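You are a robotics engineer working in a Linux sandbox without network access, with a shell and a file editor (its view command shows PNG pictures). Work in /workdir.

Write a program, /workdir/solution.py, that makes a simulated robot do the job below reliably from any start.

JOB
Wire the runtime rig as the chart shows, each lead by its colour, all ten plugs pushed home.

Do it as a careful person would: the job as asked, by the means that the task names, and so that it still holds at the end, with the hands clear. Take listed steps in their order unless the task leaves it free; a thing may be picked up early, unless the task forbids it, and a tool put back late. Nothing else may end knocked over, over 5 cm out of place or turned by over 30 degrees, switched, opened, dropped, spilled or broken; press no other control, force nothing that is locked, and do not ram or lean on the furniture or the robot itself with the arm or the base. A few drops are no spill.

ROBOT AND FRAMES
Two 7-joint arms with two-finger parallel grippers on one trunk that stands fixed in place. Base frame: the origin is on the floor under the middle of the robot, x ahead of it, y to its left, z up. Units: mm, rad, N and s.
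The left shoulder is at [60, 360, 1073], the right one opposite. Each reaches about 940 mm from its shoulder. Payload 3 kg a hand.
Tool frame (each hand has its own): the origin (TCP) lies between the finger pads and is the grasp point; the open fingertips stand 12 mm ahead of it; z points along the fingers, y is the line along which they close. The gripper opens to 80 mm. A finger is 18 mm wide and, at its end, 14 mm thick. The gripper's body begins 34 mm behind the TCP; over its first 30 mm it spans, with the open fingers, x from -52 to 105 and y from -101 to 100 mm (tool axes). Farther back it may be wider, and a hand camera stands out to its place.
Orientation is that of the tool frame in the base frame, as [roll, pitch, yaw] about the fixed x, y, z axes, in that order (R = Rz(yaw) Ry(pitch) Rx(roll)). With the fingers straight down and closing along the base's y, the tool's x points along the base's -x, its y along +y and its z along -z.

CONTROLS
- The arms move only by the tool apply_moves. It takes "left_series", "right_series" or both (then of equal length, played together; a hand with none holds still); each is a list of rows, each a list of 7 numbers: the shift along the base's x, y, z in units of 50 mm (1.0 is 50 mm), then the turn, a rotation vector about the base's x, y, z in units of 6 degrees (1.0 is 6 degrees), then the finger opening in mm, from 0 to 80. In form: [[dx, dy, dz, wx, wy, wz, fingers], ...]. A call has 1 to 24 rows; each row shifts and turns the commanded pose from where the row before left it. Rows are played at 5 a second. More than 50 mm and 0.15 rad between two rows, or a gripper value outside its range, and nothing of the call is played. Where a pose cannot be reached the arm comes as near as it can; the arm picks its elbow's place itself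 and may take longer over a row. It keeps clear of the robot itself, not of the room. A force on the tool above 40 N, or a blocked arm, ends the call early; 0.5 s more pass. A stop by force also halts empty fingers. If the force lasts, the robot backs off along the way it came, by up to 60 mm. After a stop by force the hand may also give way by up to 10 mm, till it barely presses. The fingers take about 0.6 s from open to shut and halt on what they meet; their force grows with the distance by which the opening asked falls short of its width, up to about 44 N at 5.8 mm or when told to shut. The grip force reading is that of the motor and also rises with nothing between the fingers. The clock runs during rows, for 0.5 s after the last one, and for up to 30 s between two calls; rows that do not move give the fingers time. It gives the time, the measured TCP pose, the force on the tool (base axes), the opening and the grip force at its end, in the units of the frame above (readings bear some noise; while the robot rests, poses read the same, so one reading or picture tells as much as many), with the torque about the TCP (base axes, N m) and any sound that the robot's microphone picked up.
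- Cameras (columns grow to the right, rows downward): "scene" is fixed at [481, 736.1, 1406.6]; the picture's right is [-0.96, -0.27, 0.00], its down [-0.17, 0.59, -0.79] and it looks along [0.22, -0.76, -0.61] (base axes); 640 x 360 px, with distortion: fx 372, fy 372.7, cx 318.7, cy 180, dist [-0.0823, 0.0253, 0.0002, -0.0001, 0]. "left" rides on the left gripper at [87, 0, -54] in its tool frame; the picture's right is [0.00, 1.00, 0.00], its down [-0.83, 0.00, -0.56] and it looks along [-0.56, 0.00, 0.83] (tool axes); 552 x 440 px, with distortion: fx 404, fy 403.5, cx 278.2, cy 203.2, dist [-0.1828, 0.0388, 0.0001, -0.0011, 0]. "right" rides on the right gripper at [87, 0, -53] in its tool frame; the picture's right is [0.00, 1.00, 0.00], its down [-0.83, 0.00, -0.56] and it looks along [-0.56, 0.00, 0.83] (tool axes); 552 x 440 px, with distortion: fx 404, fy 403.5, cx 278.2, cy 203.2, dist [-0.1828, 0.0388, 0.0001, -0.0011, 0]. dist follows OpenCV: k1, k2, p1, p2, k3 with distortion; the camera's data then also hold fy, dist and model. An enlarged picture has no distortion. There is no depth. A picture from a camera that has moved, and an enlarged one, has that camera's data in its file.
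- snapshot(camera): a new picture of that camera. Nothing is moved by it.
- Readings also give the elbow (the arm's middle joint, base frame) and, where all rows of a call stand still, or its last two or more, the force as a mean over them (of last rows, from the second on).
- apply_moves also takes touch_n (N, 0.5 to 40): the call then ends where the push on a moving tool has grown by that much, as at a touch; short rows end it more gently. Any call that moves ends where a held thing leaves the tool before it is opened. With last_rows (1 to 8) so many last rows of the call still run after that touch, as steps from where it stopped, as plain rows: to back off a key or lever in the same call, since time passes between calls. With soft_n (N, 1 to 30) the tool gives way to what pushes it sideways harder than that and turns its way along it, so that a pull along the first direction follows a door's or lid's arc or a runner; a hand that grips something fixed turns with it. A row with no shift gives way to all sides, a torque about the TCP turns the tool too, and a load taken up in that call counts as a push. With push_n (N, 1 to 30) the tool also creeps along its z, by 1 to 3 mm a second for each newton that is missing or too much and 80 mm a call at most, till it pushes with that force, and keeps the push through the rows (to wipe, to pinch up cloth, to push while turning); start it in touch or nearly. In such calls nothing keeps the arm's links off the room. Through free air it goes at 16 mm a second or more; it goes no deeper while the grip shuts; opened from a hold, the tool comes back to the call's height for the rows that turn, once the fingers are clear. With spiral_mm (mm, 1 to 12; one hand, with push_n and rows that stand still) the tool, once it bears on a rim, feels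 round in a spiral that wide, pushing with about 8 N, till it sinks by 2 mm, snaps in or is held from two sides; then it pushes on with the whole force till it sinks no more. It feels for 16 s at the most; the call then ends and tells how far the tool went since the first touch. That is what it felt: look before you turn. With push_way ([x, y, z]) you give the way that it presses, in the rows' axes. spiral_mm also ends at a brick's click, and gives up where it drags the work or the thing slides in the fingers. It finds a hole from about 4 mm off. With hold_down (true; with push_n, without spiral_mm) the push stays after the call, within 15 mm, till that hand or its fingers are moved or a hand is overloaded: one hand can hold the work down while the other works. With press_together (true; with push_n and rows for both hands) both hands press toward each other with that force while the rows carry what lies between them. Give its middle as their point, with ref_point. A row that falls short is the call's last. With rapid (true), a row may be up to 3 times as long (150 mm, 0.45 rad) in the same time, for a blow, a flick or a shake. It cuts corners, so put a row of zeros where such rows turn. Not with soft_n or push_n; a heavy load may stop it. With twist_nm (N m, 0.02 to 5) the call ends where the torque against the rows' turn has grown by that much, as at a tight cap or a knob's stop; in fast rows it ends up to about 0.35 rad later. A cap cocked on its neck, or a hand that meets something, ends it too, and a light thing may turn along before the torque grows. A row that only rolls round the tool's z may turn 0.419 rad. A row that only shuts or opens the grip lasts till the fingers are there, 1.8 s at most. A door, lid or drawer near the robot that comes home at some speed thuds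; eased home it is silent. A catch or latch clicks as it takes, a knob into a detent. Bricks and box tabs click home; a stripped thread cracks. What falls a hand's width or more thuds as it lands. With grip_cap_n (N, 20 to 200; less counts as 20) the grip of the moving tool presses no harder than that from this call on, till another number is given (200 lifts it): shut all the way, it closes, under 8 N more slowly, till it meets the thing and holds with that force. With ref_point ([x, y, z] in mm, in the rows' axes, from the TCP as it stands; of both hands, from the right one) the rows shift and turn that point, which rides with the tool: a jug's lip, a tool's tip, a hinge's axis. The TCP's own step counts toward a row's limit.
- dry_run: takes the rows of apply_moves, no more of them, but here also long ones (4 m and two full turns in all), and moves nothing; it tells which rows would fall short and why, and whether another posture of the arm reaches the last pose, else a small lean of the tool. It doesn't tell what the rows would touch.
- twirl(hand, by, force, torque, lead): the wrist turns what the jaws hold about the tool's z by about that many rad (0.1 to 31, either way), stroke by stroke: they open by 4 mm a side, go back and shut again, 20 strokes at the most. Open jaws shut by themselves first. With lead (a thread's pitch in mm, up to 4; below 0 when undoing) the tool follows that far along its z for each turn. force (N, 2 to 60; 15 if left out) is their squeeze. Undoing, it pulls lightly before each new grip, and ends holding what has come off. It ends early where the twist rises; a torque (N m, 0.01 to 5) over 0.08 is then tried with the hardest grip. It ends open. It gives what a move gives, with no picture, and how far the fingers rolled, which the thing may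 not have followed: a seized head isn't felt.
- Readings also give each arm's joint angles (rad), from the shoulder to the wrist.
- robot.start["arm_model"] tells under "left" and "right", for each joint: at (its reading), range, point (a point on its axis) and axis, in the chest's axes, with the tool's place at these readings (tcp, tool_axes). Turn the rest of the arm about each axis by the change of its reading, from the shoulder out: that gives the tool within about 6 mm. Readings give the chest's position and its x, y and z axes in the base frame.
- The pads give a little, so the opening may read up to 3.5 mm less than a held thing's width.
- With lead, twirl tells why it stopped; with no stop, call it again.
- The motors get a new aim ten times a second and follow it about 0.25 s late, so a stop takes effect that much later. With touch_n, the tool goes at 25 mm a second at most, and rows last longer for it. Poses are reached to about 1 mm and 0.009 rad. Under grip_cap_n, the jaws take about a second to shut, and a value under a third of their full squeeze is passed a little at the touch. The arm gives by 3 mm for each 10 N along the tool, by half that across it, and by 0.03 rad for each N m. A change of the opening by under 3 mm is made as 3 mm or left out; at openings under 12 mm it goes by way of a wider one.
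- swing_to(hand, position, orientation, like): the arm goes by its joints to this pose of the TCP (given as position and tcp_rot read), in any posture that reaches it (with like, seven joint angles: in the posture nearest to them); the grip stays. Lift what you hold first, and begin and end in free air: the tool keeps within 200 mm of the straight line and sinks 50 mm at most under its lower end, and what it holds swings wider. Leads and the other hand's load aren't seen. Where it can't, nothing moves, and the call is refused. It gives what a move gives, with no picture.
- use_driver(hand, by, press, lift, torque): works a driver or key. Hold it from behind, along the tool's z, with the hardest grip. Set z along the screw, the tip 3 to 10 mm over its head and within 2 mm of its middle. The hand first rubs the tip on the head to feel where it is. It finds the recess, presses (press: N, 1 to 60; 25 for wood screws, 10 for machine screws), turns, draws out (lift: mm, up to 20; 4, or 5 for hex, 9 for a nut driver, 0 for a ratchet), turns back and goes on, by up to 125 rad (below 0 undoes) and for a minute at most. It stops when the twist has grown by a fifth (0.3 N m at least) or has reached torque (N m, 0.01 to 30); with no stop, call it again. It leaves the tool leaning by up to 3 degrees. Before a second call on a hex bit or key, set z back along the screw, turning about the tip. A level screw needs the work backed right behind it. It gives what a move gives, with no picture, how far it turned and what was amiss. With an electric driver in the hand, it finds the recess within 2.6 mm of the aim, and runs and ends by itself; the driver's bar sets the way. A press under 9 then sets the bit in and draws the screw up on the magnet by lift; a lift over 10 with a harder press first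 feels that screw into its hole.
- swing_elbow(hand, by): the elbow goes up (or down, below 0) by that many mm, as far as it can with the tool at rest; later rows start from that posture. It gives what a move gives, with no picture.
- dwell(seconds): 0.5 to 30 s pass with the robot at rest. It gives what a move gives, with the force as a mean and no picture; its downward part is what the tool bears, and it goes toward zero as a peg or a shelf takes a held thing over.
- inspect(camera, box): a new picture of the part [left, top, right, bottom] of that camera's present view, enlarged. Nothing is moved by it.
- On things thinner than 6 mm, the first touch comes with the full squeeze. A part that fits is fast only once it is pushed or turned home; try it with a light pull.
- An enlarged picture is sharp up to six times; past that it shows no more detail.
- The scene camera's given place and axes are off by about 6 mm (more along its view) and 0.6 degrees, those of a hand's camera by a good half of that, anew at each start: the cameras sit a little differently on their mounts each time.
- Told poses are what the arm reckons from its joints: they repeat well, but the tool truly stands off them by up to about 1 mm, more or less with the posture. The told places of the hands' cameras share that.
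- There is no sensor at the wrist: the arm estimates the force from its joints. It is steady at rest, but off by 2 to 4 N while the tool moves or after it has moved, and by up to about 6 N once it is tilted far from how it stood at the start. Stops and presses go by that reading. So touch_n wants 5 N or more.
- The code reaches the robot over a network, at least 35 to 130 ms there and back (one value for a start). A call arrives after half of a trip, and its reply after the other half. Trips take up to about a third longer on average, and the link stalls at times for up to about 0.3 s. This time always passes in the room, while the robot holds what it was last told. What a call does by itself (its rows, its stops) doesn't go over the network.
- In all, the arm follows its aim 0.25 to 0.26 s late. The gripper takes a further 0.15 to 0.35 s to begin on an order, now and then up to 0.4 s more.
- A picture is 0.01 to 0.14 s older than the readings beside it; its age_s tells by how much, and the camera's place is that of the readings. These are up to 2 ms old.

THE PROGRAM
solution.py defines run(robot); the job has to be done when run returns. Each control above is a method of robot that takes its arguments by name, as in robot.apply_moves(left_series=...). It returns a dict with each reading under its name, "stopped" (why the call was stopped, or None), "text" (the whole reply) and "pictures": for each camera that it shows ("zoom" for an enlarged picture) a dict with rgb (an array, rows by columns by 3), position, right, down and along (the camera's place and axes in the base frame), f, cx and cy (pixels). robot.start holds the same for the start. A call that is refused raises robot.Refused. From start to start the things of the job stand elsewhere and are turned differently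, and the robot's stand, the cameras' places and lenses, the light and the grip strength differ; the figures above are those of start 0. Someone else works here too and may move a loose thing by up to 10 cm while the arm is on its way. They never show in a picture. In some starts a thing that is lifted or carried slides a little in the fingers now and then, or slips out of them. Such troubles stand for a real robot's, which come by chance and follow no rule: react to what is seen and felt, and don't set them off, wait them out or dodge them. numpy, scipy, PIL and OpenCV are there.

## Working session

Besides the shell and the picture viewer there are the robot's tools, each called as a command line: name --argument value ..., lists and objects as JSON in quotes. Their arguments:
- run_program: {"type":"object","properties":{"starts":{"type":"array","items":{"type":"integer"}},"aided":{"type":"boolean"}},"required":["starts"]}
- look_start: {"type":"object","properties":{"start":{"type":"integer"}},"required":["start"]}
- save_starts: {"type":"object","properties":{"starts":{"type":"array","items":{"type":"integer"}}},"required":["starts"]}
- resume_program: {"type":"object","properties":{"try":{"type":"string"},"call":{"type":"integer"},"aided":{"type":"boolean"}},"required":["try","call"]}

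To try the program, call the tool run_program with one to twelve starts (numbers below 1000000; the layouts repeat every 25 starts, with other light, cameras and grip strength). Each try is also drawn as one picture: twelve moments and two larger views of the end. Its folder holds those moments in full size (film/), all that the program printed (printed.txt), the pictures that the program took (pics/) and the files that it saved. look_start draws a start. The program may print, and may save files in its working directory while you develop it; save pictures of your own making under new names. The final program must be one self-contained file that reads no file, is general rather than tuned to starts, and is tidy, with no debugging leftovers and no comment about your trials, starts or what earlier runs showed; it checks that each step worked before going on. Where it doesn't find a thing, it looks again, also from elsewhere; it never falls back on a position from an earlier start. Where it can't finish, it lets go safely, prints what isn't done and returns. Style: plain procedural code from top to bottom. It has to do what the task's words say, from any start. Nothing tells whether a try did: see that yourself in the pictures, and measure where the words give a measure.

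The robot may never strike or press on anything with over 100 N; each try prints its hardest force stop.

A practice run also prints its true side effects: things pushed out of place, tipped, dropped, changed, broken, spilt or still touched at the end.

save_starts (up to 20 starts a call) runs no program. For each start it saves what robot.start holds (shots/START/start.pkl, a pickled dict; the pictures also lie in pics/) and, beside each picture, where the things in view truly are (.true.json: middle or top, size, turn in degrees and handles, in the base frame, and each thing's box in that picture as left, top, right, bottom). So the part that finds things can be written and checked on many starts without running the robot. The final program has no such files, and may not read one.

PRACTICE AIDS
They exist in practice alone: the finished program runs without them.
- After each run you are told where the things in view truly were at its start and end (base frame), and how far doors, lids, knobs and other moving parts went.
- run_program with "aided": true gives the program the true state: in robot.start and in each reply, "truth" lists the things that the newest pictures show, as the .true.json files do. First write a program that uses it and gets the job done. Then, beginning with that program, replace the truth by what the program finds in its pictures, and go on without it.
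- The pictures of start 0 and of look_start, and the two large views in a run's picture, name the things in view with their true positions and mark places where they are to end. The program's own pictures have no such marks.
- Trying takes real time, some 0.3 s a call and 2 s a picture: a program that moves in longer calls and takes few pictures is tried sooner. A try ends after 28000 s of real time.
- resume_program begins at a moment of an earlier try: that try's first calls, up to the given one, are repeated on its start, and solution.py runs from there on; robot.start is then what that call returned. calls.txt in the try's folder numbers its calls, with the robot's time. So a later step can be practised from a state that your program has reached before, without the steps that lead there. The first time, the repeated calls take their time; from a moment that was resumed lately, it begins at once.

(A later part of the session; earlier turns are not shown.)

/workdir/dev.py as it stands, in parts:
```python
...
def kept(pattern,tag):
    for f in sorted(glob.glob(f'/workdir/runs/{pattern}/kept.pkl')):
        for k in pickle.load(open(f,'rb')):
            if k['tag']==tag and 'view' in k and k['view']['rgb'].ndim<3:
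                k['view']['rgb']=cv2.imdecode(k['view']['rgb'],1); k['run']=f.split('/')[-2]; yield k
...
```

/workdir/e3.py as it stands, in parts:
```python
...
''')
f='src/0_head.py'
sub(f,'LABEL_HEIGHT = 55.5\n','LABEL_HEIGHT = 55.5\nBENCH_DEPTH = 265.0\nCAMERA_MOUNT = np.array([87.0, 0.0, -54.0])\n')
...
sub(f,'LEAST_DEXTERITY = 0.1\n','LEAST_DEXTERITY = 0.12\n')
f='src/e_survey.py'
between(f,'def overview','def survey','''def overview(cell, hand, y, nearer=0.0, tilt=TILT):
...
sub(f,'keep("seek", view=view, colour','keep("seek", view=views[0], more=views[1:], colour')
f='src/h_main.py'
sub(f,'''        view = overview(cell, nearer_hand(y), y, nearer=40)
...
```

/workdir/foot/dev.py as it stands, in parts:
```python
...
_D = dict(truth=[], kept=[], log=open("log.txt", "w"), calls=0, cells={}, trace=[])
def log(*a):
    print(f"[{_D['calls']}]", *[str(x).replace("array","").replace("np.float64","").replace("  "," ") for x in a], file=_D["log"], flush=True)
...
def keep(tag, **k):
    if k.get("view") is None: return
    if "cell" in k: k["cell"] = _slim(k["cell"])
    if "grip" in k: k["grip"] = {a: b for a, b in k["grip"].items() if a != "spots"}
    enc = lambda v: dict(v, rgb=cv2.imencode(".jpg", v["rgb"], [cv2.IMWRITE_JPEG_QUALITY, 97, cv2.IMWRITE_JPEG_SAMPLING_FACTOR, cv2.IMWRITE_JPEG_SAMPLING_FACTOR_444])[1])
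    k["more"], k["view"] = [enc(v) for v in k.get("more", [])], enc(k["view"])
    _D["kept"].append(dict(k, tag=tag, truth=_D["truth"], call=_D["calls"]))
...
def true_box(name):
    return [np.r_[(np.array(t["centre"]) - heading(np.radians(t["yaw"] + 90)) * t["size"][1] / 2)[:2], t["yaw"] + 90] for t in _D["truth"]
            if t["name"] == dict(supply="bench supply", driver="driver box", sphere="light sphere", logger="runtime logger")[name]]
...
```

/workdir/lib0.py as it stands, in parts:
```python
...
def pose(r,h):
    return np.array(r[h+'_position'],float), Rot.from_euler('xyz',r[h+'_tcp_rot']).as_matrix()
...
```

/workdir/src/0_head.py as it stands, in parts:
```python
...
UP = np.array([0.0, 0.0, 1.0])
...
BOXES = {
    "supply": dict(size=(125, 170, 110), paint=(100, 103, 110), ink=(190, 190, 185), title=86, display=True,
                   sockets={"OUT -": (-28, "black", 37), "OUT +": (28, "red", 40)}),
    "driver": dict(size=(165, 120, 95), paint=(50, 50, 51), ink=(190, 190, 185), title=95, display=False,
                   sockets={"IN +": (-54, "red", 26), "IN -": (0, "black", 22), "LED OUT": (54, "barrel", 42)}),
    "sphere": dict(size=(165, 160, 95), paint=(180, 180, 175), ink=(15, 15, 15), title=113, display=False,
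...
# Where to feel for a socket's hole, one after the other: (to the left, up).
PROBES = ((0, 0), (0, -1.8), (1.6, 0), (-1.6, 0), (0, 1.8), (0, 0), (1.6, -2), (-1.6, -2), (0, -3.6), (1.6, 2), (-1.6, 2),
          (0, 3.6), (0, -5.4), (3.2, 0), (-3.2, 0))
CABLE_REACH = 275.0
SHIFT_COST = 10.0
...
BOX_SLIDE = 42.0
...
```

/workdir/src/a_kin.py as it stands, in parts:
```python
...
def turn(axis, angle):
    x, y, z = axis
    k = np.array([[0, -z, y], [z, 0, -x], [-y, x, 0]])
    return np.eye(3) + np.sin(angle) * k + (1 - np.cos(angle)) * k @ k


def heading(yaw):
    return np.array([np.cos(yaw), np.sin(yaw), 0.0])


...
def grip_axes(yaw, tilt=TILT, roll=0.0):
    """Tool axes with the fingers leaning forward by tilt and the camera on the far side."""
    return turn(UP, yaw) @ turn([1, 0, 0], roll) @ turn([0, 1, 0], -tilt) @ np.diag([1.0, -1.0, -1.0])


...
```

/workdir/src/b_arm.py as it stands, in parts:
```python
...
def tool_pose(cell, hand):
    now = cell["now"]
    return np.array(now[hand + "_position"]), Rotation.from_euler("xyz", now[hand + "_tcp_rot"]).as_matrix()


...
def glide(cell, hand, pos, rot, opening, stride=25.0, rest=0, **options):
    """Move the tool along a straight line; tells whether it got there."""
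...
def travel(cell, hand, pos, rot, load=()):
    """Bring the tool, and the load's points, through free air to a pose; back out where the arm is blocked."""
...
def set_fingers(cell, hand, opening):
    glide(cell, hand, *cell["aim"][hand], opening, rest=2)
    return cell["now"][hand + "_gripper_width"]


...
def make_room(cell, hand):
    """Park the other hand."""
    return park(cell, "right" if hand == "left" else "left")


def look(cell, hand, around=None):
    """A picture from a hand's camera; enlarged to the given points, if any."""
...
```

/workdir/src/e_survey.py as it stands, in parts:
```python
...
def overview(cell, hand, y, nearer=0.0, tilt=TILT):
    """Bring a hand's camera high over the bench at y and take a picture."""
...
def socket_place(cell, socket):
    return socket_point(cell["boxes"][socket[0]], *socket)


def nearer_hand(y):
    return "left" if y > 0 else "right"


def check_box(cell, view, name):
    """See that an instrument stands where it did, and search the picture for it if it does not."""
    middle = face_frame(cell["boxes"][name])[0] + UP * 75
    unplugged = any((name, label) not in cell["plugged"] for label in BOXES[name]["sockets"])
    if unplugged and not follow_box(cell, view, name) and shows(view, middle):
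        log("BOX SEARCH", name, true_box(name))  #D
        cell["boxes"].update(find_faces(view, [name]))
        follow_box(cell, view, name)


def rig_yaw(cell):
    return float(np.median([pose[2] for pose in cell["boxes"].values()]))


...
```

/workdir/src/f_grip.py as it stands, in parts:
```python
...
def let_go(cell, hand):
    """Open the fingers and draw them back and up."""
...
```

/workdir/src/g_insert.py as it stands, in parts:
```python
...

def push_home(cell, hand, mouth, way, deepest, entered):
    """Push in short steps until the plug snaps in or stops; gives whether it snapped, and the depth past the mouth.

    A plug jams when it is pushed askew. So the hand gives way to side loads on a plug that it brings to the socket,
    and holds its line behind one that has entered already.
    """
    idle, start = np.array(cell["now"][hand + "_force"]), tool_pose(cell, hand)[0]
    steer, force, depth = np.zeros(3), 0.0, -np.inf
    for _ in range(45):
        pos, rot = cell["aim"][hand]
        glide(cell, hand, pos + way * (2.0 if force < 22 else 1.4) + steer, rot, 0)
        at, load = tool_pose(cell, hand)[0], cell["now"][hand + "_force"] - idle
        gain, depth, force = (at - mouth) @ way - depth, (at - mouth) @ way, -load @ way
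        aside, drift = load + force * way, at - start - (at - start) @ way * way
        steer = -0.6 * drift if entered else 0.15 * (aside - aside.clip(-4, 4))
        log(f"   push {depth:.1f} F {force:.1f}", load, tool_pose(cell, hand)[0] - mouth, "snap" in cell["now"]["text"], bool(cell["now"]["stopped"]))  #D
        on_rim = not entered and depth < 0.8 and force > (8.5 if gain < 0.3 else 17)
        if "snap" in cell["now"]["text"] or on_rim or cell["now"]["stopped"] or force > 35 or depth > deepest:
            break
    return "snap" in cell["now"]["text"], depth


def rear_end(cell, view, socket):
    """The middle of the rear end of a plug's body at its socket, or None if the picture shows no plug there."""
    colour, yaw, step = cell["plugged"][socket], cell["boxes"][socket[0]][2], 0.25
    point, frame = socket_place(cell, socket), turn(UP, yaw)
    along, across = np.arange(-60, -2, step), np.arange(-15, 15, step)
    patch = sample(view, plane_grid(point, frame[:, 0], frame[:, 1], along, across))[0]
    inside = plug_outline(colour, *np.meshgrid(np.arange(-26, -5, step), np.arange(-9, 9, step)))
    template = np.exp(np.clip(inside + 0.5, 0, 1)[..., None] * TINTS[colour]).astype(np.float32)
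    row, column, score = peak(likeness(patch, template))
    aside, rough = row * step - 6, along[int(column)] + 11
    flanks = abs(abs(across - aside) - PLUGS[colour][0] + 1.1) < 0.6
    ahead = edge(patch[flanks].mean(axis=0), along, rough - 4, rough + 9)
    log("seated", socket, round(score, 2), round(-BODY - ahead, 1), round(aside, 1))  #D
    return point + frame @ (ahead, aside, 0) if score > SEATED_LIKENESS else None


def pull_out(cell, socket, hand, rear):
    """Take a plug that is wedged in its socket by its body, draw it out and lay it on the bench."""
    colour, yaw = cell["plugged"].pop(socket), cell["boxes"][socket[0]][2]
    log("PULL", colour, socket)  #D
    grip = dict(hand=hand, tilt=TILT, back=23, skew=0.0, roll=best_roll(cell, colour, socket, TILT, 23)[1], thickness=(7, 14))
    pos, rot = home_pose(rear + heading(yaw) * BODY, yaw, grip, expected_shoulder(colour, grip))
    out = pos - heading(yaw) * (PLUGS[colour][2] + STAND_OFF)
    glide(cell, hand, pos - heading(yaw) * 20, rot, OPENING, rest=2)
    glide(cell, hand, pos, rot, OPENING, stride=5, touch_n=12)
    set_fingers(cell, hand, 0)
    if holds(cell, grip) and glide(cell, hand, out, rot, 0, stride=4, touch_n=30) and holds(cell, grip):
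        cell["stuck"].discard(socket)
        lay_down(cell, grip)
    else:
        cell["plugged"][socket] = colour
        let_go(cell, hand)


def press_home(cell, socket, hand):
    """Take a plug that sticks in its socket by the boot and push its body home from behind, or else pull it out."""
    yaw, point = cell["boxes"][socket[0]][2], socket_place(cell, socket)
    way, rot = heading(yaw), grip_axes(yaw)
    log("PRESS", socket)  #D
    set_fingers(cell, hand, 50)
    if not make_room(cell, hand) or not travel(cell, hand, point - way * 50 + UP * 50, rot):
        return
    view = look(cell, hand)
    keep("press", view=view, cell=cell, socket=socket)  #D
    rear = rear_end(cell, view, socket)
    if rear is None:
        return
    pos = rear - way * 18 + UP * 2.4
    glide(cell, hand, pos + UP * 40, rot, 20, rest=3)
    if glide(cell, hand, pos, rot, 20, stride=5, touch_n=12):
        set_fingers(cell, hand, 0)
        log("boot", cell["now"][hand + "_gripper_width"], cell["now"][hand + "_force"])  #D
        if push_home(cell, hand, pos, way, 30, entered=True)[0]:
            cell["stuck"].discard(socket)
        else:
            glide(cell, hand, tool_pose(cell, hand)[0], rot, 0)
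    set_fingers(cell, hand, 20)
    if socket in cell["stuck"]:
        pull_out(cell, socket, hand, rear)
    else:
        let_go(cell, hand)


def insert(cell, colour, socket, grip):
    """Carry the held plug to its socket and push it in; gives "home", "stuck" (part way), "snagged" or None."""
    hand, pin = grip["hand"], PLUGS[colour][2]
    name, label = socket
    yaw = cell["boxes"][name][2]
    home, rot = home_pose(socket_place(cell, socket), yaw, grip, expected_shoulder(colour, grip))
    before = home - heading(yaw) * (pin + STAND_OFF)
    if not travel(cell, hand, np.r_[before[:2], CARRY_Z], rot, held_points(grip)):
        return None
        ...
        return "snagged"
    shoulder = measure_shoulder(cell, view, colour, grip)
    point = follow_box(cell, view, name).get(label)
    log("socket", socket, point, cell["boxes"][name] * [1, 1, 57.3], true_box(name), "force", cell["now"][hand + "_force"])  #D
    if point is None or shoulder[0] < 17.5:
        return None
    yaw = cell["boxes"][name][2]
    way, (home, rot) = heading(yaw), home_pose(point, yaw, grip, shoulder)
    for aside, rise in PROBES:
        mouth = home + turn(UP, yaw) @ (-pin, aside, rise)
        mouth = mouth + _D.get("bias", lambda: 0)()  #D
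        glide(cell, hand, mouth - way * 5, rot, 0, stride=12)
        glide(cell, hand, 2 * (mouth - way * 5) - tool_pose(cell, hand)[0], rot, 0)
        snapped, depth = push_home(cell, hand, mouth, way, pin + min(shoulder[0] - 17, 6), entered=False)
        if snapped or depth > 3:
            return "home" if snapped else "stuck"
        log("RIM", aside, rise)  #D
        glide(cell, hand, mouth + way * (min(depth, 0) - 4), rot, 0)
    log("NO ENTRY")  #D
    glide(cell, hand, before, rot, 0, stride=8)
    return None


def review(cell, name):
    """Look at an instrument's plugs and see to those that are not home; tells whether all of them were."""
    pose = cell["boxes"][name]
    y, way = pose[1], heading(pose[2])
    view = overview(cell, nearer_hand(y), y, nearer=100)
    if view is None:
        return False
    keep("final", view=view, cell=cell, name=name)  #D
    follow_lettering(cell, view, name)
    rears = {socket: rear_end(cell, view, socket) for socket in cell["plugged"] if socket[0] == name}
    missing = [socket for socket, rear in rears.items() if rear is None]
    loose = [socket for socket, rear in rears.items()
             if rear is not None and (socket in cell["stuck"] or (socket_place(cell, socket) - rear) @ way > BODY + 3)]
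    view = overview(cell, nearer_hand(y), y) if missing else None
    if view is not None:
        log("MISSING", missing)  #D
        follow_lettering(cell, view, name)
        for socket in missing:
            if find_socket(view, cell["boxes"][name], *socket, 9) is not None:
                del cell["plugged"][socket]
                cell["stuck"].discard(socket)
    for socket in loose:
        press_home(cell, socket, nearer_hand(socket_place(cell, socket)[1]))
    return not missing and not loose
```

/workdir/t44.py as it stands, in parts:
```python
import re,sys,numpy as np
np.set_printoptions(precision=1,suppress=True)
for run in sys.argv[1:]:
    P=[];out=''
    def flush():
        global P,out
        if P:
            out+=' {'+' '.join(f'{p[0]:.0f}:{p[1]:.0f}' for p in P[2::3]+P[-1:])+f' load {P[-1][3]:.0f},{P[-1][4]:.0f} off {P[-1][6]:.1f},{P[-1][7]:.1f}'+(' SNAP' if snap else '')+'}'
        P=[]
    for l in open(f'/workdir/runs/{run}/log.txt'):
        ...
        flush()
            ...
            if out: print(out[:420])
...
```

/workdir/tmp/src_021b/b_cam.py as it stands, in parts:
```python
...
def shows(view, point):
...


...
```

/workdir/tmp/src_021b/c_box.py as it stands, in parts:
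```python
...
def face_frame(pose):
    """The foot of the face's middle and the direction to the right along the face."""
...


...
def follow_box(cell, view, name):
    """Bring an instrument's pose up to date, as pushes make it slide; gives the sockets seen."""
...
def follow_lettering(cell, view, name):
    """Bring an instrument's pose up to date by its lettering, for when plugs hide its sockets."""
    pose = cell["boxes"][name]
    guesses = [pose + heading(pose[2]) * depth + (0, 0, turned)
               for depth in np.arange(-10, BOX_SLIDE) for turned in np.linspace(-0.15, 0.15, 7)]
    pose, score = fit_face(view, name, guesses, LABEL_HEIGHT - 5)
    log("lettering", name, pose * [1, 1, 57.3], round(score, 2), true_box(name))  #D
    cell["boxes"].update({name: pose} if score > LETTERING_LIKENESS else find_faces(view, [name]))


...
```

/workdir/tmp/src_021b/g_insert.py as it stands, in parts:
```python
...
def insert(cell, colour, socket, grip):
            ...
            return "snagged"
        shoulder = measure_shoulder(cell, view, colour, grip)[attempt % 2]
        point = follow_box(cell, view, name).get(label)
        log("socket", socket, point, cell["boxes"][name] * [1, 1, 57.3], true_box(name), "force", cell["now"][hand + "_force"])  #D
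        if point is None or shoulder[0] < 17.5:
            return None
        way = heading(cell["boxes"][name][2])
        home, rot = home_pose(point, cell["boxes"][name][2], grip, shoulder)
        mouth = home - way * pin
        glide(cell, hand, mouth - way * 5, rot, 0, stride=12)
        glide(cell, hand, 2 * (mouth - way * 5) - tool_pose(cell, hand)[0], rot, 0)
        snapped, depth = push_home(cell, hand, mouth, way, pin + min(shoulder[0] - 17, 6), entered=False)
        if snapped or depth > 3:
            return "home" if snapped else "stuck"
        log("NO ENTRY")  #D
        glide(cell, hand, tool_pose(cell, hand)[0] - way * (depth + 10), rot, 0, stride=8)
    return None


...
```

```bash
cd /workdir && python3 t44.py 023_start0 023_start3 | cut -c1-600
```

```text
[118]IN +[ -0.6 -2.1] {1:1 6:4 8:18 10:27 14:27 18:20 load 2,4 off 0.2,0.7 SNAP} PRESS seat 0.93 -0.3 -0.3 {0:16 0:28 0:36 load 4,4 off -0.2,0.4} PULL
[189]OUT +[ -0.2 3. ] {-1:6 -1:12 load 1,1 off -0.8,0.1} {0:4 6:5 9:11 11:23 13:26 14:30 load 1,0 off 2.9,-0.1 SNAP}
[480]IN -
[512]IN -
[544]IN -
[576]OUT -[0.8 1.7] {-0:2 5:6 8:13 12:19 15:23 load -3,0 off 3.5,-1.4 SNAP}
[643]IN -[ -1.2 -1.1] {-0:2 5:7 9:10 15:11 17:11 load 1,3 off -0.9,0.0} PRESS seat 0.95 -3.1 -2.9 {2:11 8:13 14:12 19:13 21:25 21:37 21:37 load 6,4 off 0.7,-0.1} PULL
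[714]LED OUT[ -0.6 2. ] {0:4 3:12 8:16 8:16 load 5,2 off 0.5,-0.4 SNAP}
[747]LED[ -2.2 0.8] {0:1 3:9 8:13 8:13 load 0,3 off 1.9,-0.3 SNAP} PRESS seat 0.93 -0.0 -0.1 {-0:14 -0:27 -0:38 -0:38 load -4,-0 off 0.8,-0.5} PULL pop
[807]LED[1.7 2. ] {1:3 3:11 8:12 13:13 15:14 load 0,0 off 3.8,-0.0} PRESS seat 0.91 -4.0 6.0 {0:12 5:15 5:15 load 3,1 off 1.4,0.1 SNAP}
[865]CH 2[ -0.5 -2.3] {1:2 3:12 5:21 6:30 12:28 15:28 18:27 load -0,4 off 0.3,-0.4} PRESS seat 0.86 7.2 0.6 {1:12 1:27 1:33 load 0,3 off 0.5,-0.2} {1:3 load -1,2 off 1.0,0.1} PULL
[937]TEMP[1.7 0.7] {1:3 5:10 8:16 15:14 16:12 load -4,-2 off -0.6,-1.2} PRESS seat 0.93 -5.3 0.9 {0:16 4:20 8:26 8:26 load -5,4 off 0.3,0.4 SNAP}
[995]CH 2[ -1.7 0.8] {-2:8 -2:13 load -1,2 off -0.9,-0.3} {-1:5 5:8 7:20 8:29 12:29 16:29 20:25 load -0,1 off 1.3,-1.3} PRESS seat 0.88 1.6 0.7 {1:14 1:28 1:36 1:36 load 0,5 off 0.6,-0.2} PULL
[1073]LUX[  0.2 -2.8] {-1:9 -1:9 load -2,1 off 0.5,1.0} {-2:10 -2:10 load -3,0 off 0.3,-0.7} {-2:7 -2:11 load -3,2 off -0.2,-0.4} {0:2 3:8 6:21 9:26 13:27 16:29 19:29 load -2,5 off 5.6,1.1} PRESS seat 0.92 2.9 3.8 {-0:15 1:23 5:21 load 0,1 off 1.0,0.2 SNAP}
[1155]CH 1[1.8 0. ] {0:2 5:5 9:10 14:8 18:9 load 3,-1 off 0.6,0.2} PRESS seat 0.89 -6.0 5.4 {2:9 7:11 14:10 20:10 23:17 27:16 load 2,-1 off -2.1,0.0 SNAP}
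 PRESS seat 0.9 3.9 -0.1 {-0:13 3:24 3:36 3:36 load -6,3 off -2.4,-0.6} PULL seat 0.81 -0.3 0.3 seat 0.94 0.1 -0.0 seat 0.86 1.0 -0.2 seat 0.92 4.7 -1.8 seat 0.84 0.9 -1.5 PRESS seat 0.96 4.9 -1.5 {-0:16 0:28 6:34 6:34 load 13,6 off 3.0,-0.5} {5:5 load 1,2 off 3.5,-0.5} PULL seat 0.89 1.8 0.1 seat 0.95 0.9 -0.4
 pop
[1511]IN -
[1714]CH 2[ -1.  2.9] {-2:7 3:9 9:8 15:8 20:9 load 0,-2 off -4.8,-0.6} PRESS seat 0.37 11.3 6.0
[1882]IN +[  2.1 -0.4] {1:1 4:7 11:8 17:10 21:9 load 4,1 off 2.3,-0.2} PRESS seat 0.91 -6.7 4.9 {3:10 8:13 14:12 21:10 26:13 28:22 28:33 28:38 load 6,4 off 1.2,-0.1} PULL
[1958]IN -
[1981]IN -
[2004]IN -
[2042]IN -
[2080]IN -
[2118]IN -
[2193]CH 2[ -1.3 -0.5] {1:1 5:6 9:10 16:10 19:13 load -1,1 off -4.4,-0.3} PRESS seat 0.89 -6.6 -2.7 {0:15 4:25 4:32 load -8,5 off -3.0,0.2} {4:5 load -1,1 off -3.2,0.3} PULL
[2260]CH 2[ -2.3 -0.9] {0:2 4:6 9:12 13:18 18:19 18:19 load -4,5 off -6.1,-0.4} PRESS seat 0.9 -5.0 -6.0 {0:14 4:25 4:32 load -8,7 off -2.5,0.2} {4:5 load 0,2 off -2.5,0.4} PULL
[2327]CH 2[ -1.2 -2. ] {1:3 5:7 9:10 13:20 17:22 18:28 load -2,4 off -5.1,0.1} PRESS seat 0.91 -3.7 -5.2 {-0:14 0:29 6:26 6:26 load 1,2 off -0.9,0.3 SNAP}
[114]IN +[0.6 2.4] {1:1 5:6 8:12 11:20 15:16 load 3,-2 off -0.1,-1.8 SNAP} PRESS seat 0.92 -0.2 1.2 {0:13 1:26 2:32 3:36 load 4,-2 off -1.2,0.4} PULL
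[175]OUT +[ -0.6 -2.1] {-1:6 5:5 7:16 9:26 13:26 14:23 load 3,3 off 1.4,1.7 SNAP}
[218]IN -[ -0.2 3. ] {-2:7 -2:11 load 1,-1 off -1.1,-0.7} {-0:2 4:5 8:9 13:14 21:6 21:6 load -0,1 off -1.3,-0.3} PRESS seat 0.92 -6.2 -2.1 {0:12 7:10 12:10 18:12 18:12 load 2,0 off 0.7,-0.5 SNAP}
[286]OUT -[1. 2.8] {-2:12 -2:12 load 1,1 off -0.3,0.0} {0:1 6:5 8:13 12:15 load 0,-0 off -1.4,-0.5 SNAP}
[331]LED[ -0.6 2.2] {0:4 3:11 4:22 8:22 load -4,-1 off 1.3,-1.3 SNAP} PRESS seat 0.9 0.3 0.8 {0:14 0:24 0:31 2:36 load -3,-3 off 0.8,-0.6} PULL
[390]LED OUT
[413]LED OUT
[436]LED OUT
[459]LED OUT
[522]LED OUT
[560]LED OUT
[587]CH 2[1.7 2. ] {0:3 4:7 7:18 12:18 12:18 load 1,1 off 1.7,-1.2 SNAP} PRESS seat 0.88 -0.4 4.4 {-0:15 -0:26 1:32 2:36 load 3,-2 off 0.7,-1.0} PULL
[664]TEMP[ -0.5 -2.3] {0:5 4:6 10:13 14:19 17:16 load -6,1 off -0.9,-1.2} {18:1 load 2,-1 off -1.2,-0.8} PRESS seat 0.93 -6.8 -4.4 {0:13 2:14 load -2,2 off 0.8,-0.4 SNAP}
[718]LUX[1.7 0.7] {1:4 6:4 11:9 11:9 load -3,2 off 0.1,-0.7 SNAP}
[774]CH 1
[845]CH 1
 PRESS seat 0.92 2.9 -1.3 {0:13 6:13 11:15 15:20 20:20 21:29 21:32 load 7,6 off 5.5,0.0} {22:2 load -0,5 off 6.3,0.4} PULL seat 0.89 7.5 -1.1 seat 0.85 2.5 -0.7 PRESS seat 0.9 7.0 -1.6 {0:14 4:19 7:26 7:32 load 20,4 off 2.4,0.2} {7:2 load 3,1 off 3.2,0.1} PULL pop seat 0.82 1.1 -0.2 seat 0.94 2.3 -0.2
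[990]IN +[  1.6 -0.7] {-0:-0 6:3 9:10 15:12 16:24 21:17 load 3,1 off 3.0,-0.3 SNAP}
[1035]LED OUT[ -1.  2.9] {0:2 3:11 4:22 8:20 load -4,3 off 1.5,-0.6 SNAP}
 PRESS seat 0.91 2.6 0.8 {1:12 3:18 6:26 7:30 7:36 load 11,2 off 2.6,0.3} PULL pop seat 0.91 2.1 -1.0 seat 0.83 1.3 -1.6 seat 0.79 -0.0 -1.4 seat 0.82 1.2 -0.1 seat 0.94 2.4 -0.4
[1247]LED
[1272]LED[  0.4 -3.1] {-2:11 -2:11 load -5,1 off 0.1,-0.1} {-2:10 -2:10 load -4,0 off -0.0,-0.3} {-3:12 -3:12 load -2,1 off 0.3,-0.3} {-2:9 -2:9 load -2,-0 off 0.7,-0.1} {-1:4 0:10 load -5,1 off 0.4,0.6} {-2:9 -2:9 load -2,0 off -0.1,-1.0} {-3:9 -3:9 load -4,-1 off 0.5,-0.2} {-2:11 -2:11 load -4,3 off -0.1,-0.5} {-2:11 -2:11 load -1,2 off -0.4,0.5} {0:6 0:12 load -6,5 off -1.1,-0.1} {-0:5 1:13 load -3,1 off 1.3,0.1} 
[1394]LED[0.6 1.8] {0:3 3:10 8:13 13:13 14:16 load 0,1 off 5.7,0.1} PRESS seat 0.9 -5.9 5.7 {0:13 3:19 9:19 10:25 11:29 11:32 load 16,-9 off 4.3,-0.7} {11:2 load 2,-2 off 4.8,-1.0} PULL
 pop
[1546]CH 1[ -1.5 -1.8] {0:2 4:8 8:13 13:14 19:11 load 8,2 off -6.2,0.2} PRESS seat 0.82 -6.2 1.9 {0:10 7:6 12:10 18:10 24:13 30:9 33:8 load 8,2 off -14.0,0.3} PULL
```

```bash
cd /workdir && cat ed.py && cp -r src tmp/src_023 && cat > tmp/e1.py <<'EOF'
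import sys; sys.path.insert(0,'/workdir')
from ed import sub, between
import re
g=open('src/g_insert.py').read()
a=g.index('def push_home'); b=g.index('def rear_end')
g=g[:a]+'''def push_home(cell, hand, mouth, way, deepest, entered):
    """Push in short steps until the plug snaps in or stops; gives whether it snapped, and the depth past the mouth.

    A plug jams when it is pushed askew. So the hand gives way to side loads, and once the pin has entered, it comes
    back to the line through the mouth.
    """
    idle = np.array(cell["now"][hand + "_force"])
    steer, force, depth = np.zeros(3), 0.0, -np.inf
    for _ in range(45):
        pos, rot = cell["aim"][hand]
        glide(cell, hand, pos + way * (2.0 if force < 22 else 1.4) + steer, rot, 0)
        at, load = tool_pose(cell, hand)[0] - mouth, cell["now"][hand + "_force"] - idle
        gain, depth, force = at @ way - depth, at @ way, -load @ way
        aside, drift, entered = load + force * way, at - depth * way, entered or depth > 2.5
        steer = 0.15 * (aside - aside.clip(-4, 4)) - 0.5 * (drift - drift.clip(-1, 1)) * entered
        log(f"   push {depth:.1f} F {force:.1f}", load, at, "snap" in cell["now"]["text"], bool(cell["now"]["stopped"]))  #D
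        on_rim = not entered and depth < 0.8 and force > (8.5 if gain < 0.3 else 17)
        if "snap" in cell["now"]["text"] or on_rim or cell["now"]["stopped"] or force > 35 or depth > deepest:
            break
    return "snap" in cell["now"]["text"], depth


'''+g[b:]
a=g.index('def pull_out'); b=g.index('def insert(')
g=g[:a]+'''def press_home(cell, socket):
    """Take a plug that sticks in its socket by the boot, set it straight and push its body home from behind."""
    yaw, point = cell["boxes"][socket[0]][2], socket_place(cell, socket)
    hand, way, rot = nearer_hand(point[1]), heading(yaw), grip_axes(yaw)
    log("PRESS", socket)  #D
    set_fingers(cell, hand, 50)
    if not make_room(cell, hand) or not travel(cell, hand, point - way * 50 + UP * 50, rot):
        return
    view = look(cell, hand)
    keep("press", view=view, cell=cell, socket=socket)  #D
    rear = rear_end(cell, view, socket)
    if rear is None:
        return
    pos = rear - way * 18 + UP * 2.4
    on_axis = point + way * ((pos - point) @ way) + UP * 2.4
    glide(cell, hand, pos + UP * 40, rot, 20, rest=3)
    if glide(cell, hand, pos, rot, 20, stride=5, touch_n=12):
        set_fingers(cell, hand, 0)
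        log("boot", cell["now"][hand + "_gripper_width"], cell["now"][hand + "_force"])  #D
        if push_home(cell, hand, on_axis, way, 30, entered=True)[0]:
            cell["stuck"].discard(socket)
        else:
            glide(cell, hand, tool_pose(cell, hand)[0], rot, 0)
    let_go(cell, hand)


'''+g[b:]
g=g.replace('''    for aside, rise in PROBES:
        mouth = home + turn(UP, yaw) @ (-pin, aside, rise)
        mouth = mouth + _D.get("bias", lambda: 0)()  #D
        glide(cell, hand, mouth - way * 5, rot, 0, stride=12)
        glide(cell, hand, 2 * (mouth - way * 5) - tool_pose(cell, hand)[0], rot, 0)
        snapped, depth = push_home(cell, hand, mouth, way, pin + min(shoulder[0] - 17, 6), entered=False)
''','''    mouth = home - way * pin
    for aside, rise in PROBES:
        start = mouth + turn(UP, yaw) @ (-5, aside, rise)
        start = start + _D.get("bias", lambda: 0)()  #D
        glide(cell, hand, start, rot, 0, stride=12)
        glide(cell, hand, 2 * start - tool_pose(cell, hand)[0], rot, 0)
        snapped, depth = push_home(cell, hand, mouth, way, pin + min(shoulder[0] - 17, 6), entered=False)
''').replace('''        glide(cell, hand, mouth + way * (min(depth, 0) - 4), rot, 0)
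''','''        glide(cell, hand, start + way * (min(depth, 0) + 1), rot, 0)
''').replace('''    pose = cell["boxes"][name]
    y, way = pose[1], heading(pose[2])
    view = overview(cell, nearer_hand(y), y, nearer=100)
    if view is None:
        return False
    keep("final", view=view, cell=cell, name=name)  #D
    follow_lettering(cell, view, name)
''','''    view = relocate(cell, name, 100)
    if view is None:
        return False
    keep("final", view=view, cell=cell, name=name)  #D
    way = heading(cell["boxes"][name][2])
''').replace('''    view = overview(cell, nearer_hand(y), y) if missing else None
    if view is not None:
        log("MISSING", missing)  #D
        follow_lettering(cell, view, name)
''','''    view = relocate(cell, name, 50) if missing else None
    if view is not None:
        log("MISSING", missing)  #D
''').replace("press_home(cell, socket, nearer_hand(socket_place(cell, socket)[1]))","press_home(cell, socket)")
open('src/g_insert.py','w').write(g)

h=open('src/h_main.py').read()
h=h.replace("        press_home(cell, socket, hand)\n","        review(cell, socket[0])\n")
open('src/h_main.py','w').write(h)

e=open('src/e_survey.py').read()
a=e.index('def check_box'); b=e.index('def rig_yaw')
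e=e[:a]+'''def relocate(cell, name, nearer):
    """Look at an instrument from above and bring its pose up to date; gives the picture, or None."""
    y = cell["boxes"][name][1]
    view = overview(cell, nearer_hand(y), y, nearer)
    if view is not None:
        follow_lettering(cell, view, name)
    return view


def check_box(cell, view, name):
    """See that an instrument stands where it did, and look for it again if it does not."""
    middle = face_frame(cell["boxes"][name])[0] + UP * 75
    unplugged = any((name, label) not in cell["plugged"] for label in BOXES[name]["sockets"])
    if unplugged and not follow_box(cell, view, name) and shows(view, middle):
        log("BOX SEARCH", name, true_box(name))  #D
        view = relocate(cell, name, 60)
        if view is not None:
            follow_box(cell, view, name)


'''+e[b:]
open('src/e_survey.py','w').write(e)
c=open('src/c_box.py').read()
c=c.replace("for depth in np.arange(-10, BOX_SLIDE)","for depth in np.arange(-BOX_SLIDE, BOX_SLIDE)")
open('src/c_box.py','w').write(c)
H=open('src/0_head.py').read()
a=H.index('PROBES = '); b=H.index('CABLE_REACH')
H=H[:a]+'''PROBES = ((0, 0), (0, -3), (0, 3), (0, -6), (3, 0), (-3, 0), (2.5, -4), (-2.5, -4), (2.5, 3), (-2.5, 3), (0, 6), (0, -9))
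'''+H[b:]
open('src/0_head.py','w').write(H)
EOF
python3 tmp/e1.py && ./build.sh foot/dev.py && diff -r tmp/src_023 src | grep -c '^[<>]'; grep -n "def review" -A28 src/g_insert.py
```

```text
def sub(p,a,b,n=1):
    s=open(p).read(); assert a in s,(p,a); open(p,'w').write(s.replace(a,b,n))
def between(p,a,b,new):
    s=open(p).read(); i=s.index(a); j=s.index(b,i+1) if b else len(s); open(p,'w').write(s[:i]+new+s[j:])
1745 solution.py
94
133:def review(cell, name):
134-    """Look at an instrument's plugs and see to those that are not home; tells whether all of them were."""
135-    view = relocate(cell, name, 100)
136-    if view is None:
137-        return False
138-    keep("final", view=view, cell=cell, name=name)  #D
139-    way = heading(cell["boxes"][name][2])
140-    rears = {socket: rear_end(cell, view, socket) for socket in cell["plugged"] if socket[0] == name}
141-    missing = [socket for socket, rear in rears.items() if rear is None]
142-    loose = [socket for socket, rear in rears.items()
143-             if rear is not None and (socket in cell["stuck"] or (socket_place(cell, socket) - rear) @ way > BODY + 3)]
144-    view = relocate(cell, name, 50) if missing else None
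145-    if view is not None:
146-        log("MISSING", missing)  #D
147-        for socket in missing:
148-            if find_socket(view, cell["boxes"][name], *socket, 9) is not None:
149-                del cell["plugged"][socket]
150-                cell["stuck"].discard(socket)
151-    for socket in loose:
152-        press_home(cell, socket)
153-    return not missing and not loose
154-
155-
```

```bash
cd /workdir && cat dev.py | head -40; cat > t45.py <<'EOF'
import sys,glob,pickle,numpy as np,cv2,time
import importlib.util
spec=importlib.util.spec_from_file_location('S','/workdir/solution.py'); 
import os; os.chdir('/workdir/tmp'); S=importlib.util.module_from_spec(spec); spec.loader.exec_module(S)
for d in sys.argv[1:]:
    for k in pickle.load(open(f'/workdir/runs/{d}/kept.pkl','rb')):
        if k['tag']!='final': continue
        v=dict(k['view']); 
        if v['rgb'].ndim<3: v['rgb']=cv2.imdecode(v['rgb'],1)
        cell=dict(k['cell']); cell['boxes']=dict(cell['boxes']); S._D['truth']=k['truth']
        t=time.time(); S.follow_lettering(cell,v,k['name']); tb=S.true_box(k['name'])
        print(d,k['name'],(cell['boxes'][k['name']]*[1,1,57.3]-tb[0]).round(1) if tb else None, round(time.time()-t,1))
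EOF
python3 t45.py 021_start27 021_start31 021_start36 021_start45 2>&1 | tail -20
```

```text
import glob,json,pickle,time,os
for _f in sorted(glob.glob('/workdir/src/*.py')): exec(compile(open(_f).read(),_f,'exec'))
def load(s): return pickle.load(open(f'/workdir/shots/{s}/start.pkl','rb'))
def save(n,im): cv2.imwrite(n,np.ascontiguousarray(np.clip(im,0,255).astype(np.uint8)[:,:,::-1]))
def truth_start(s):
    T={}
    for c in ['scene','left','right']:
        for t in json.load(open(f'/workdir/shots/{s}/pics/000_{c}.true.json'))['things']: T[(t['name'],tuple(t['centre']))]=t
    return list(T.values())
BN={'bench supply':'supply','driver box':'driver','light sphere':'sphere','runtime logger':'logger'}
def true_face(t):
    y=np.radians(t['yaw']+90); return np.r_[(np.array(t['centre'])-heading(y)*t['size'][1]/2)[:2],y]
np.set_printoptions(precision=2,suppress=True,linewidth=200)
def surveys():
    for f in sorted(glob.glob('/workdir/runs/*/survey.pkl'),key=lambda f:(f.split('/')[-2][:3],int(f.split('start')[1].split('/')[0]))):
        yield f.split('/')[-2],pickle.load(open(f,'rb'))
def picture(path):
    p=json.load(open(path+'.json')); p={k:(np.array(v) if isinstance(v,list) else v) for k,v in p.items()}
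    p['rgb']=cv2.imread(path+'.png')[:,:,::-1].copy(); return p
def hand_view(path,opening=40,fix=np.zeros(6)):
    v=corrected(picture(path),fix)
    cam=np.array([[0,1,0],[-.83,0,-.56],[-.56,0,.83]]).T
    u,_,w=np.linalg.svd(np.stack([v['right'],v['down'],v['along']],1)@np.linalg.inv(cam)); rot=u@w
    return dict(v,tool=(v['position']-rot@np.array([87,0,-54]),rot),opening=opening)
SC=[]
def kept(pattern,tag):
    for f in sorted(glob.glob(f'/workdir/runs/{pattern}/kept.pkl')):
        for k in pickle.load(open(f,'rb')):
            if k['tag']==tag and 'view' in k and k['view']['rgb'].ndim<3:
                k['view']['rgb']=cv2.imdecode(k['view']['rgb'],1); k['run']=f.split('/')[-2]; yield k
def log(*a): pass
def keep(*a,**k): pass
021_start27 logger [0.7 0.1 0.1] 0.8
021_start27 sphere [0.9 1.3 0.2] 0.8
021_start27 driver [0.2 1.4 0.3] 0.8
021_start27 supply [-0.9  1.3 -0. ] 0.7
021_start31 logger [0.9 0.6 0.5] 0.7
021_start31 sphere [1.6 0.1 0.4] 0.8
021_start31 driver [-0.1  1.2  0.5] 0.8
021_start31 supply [0.5 0.9 0.2] 0.8
021_start36 logger [ 0.6 -1.  -0.2] 0.8
021_start36 sphere [ 0.4  0.5 -0.2] 0.8
021_start36 driver [ 0.9  0.8 -0.1] 0.8
021_start36 supply [ 1.3  0.9 -0.5] 0.7
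021_start45 logger [-1.   0.1  0.3] 0.8
021_start45 sphere [-0.6  1.1  0.3] 0.8
021_start45 driver [-0.3  1.5 -0. ] 0.8
021_start45 supply [-1.1  1.8 -0.3] 0.7
```

```bash
cd /workdir && cp -r src tmp/src_024
```

```text
(no output)
```

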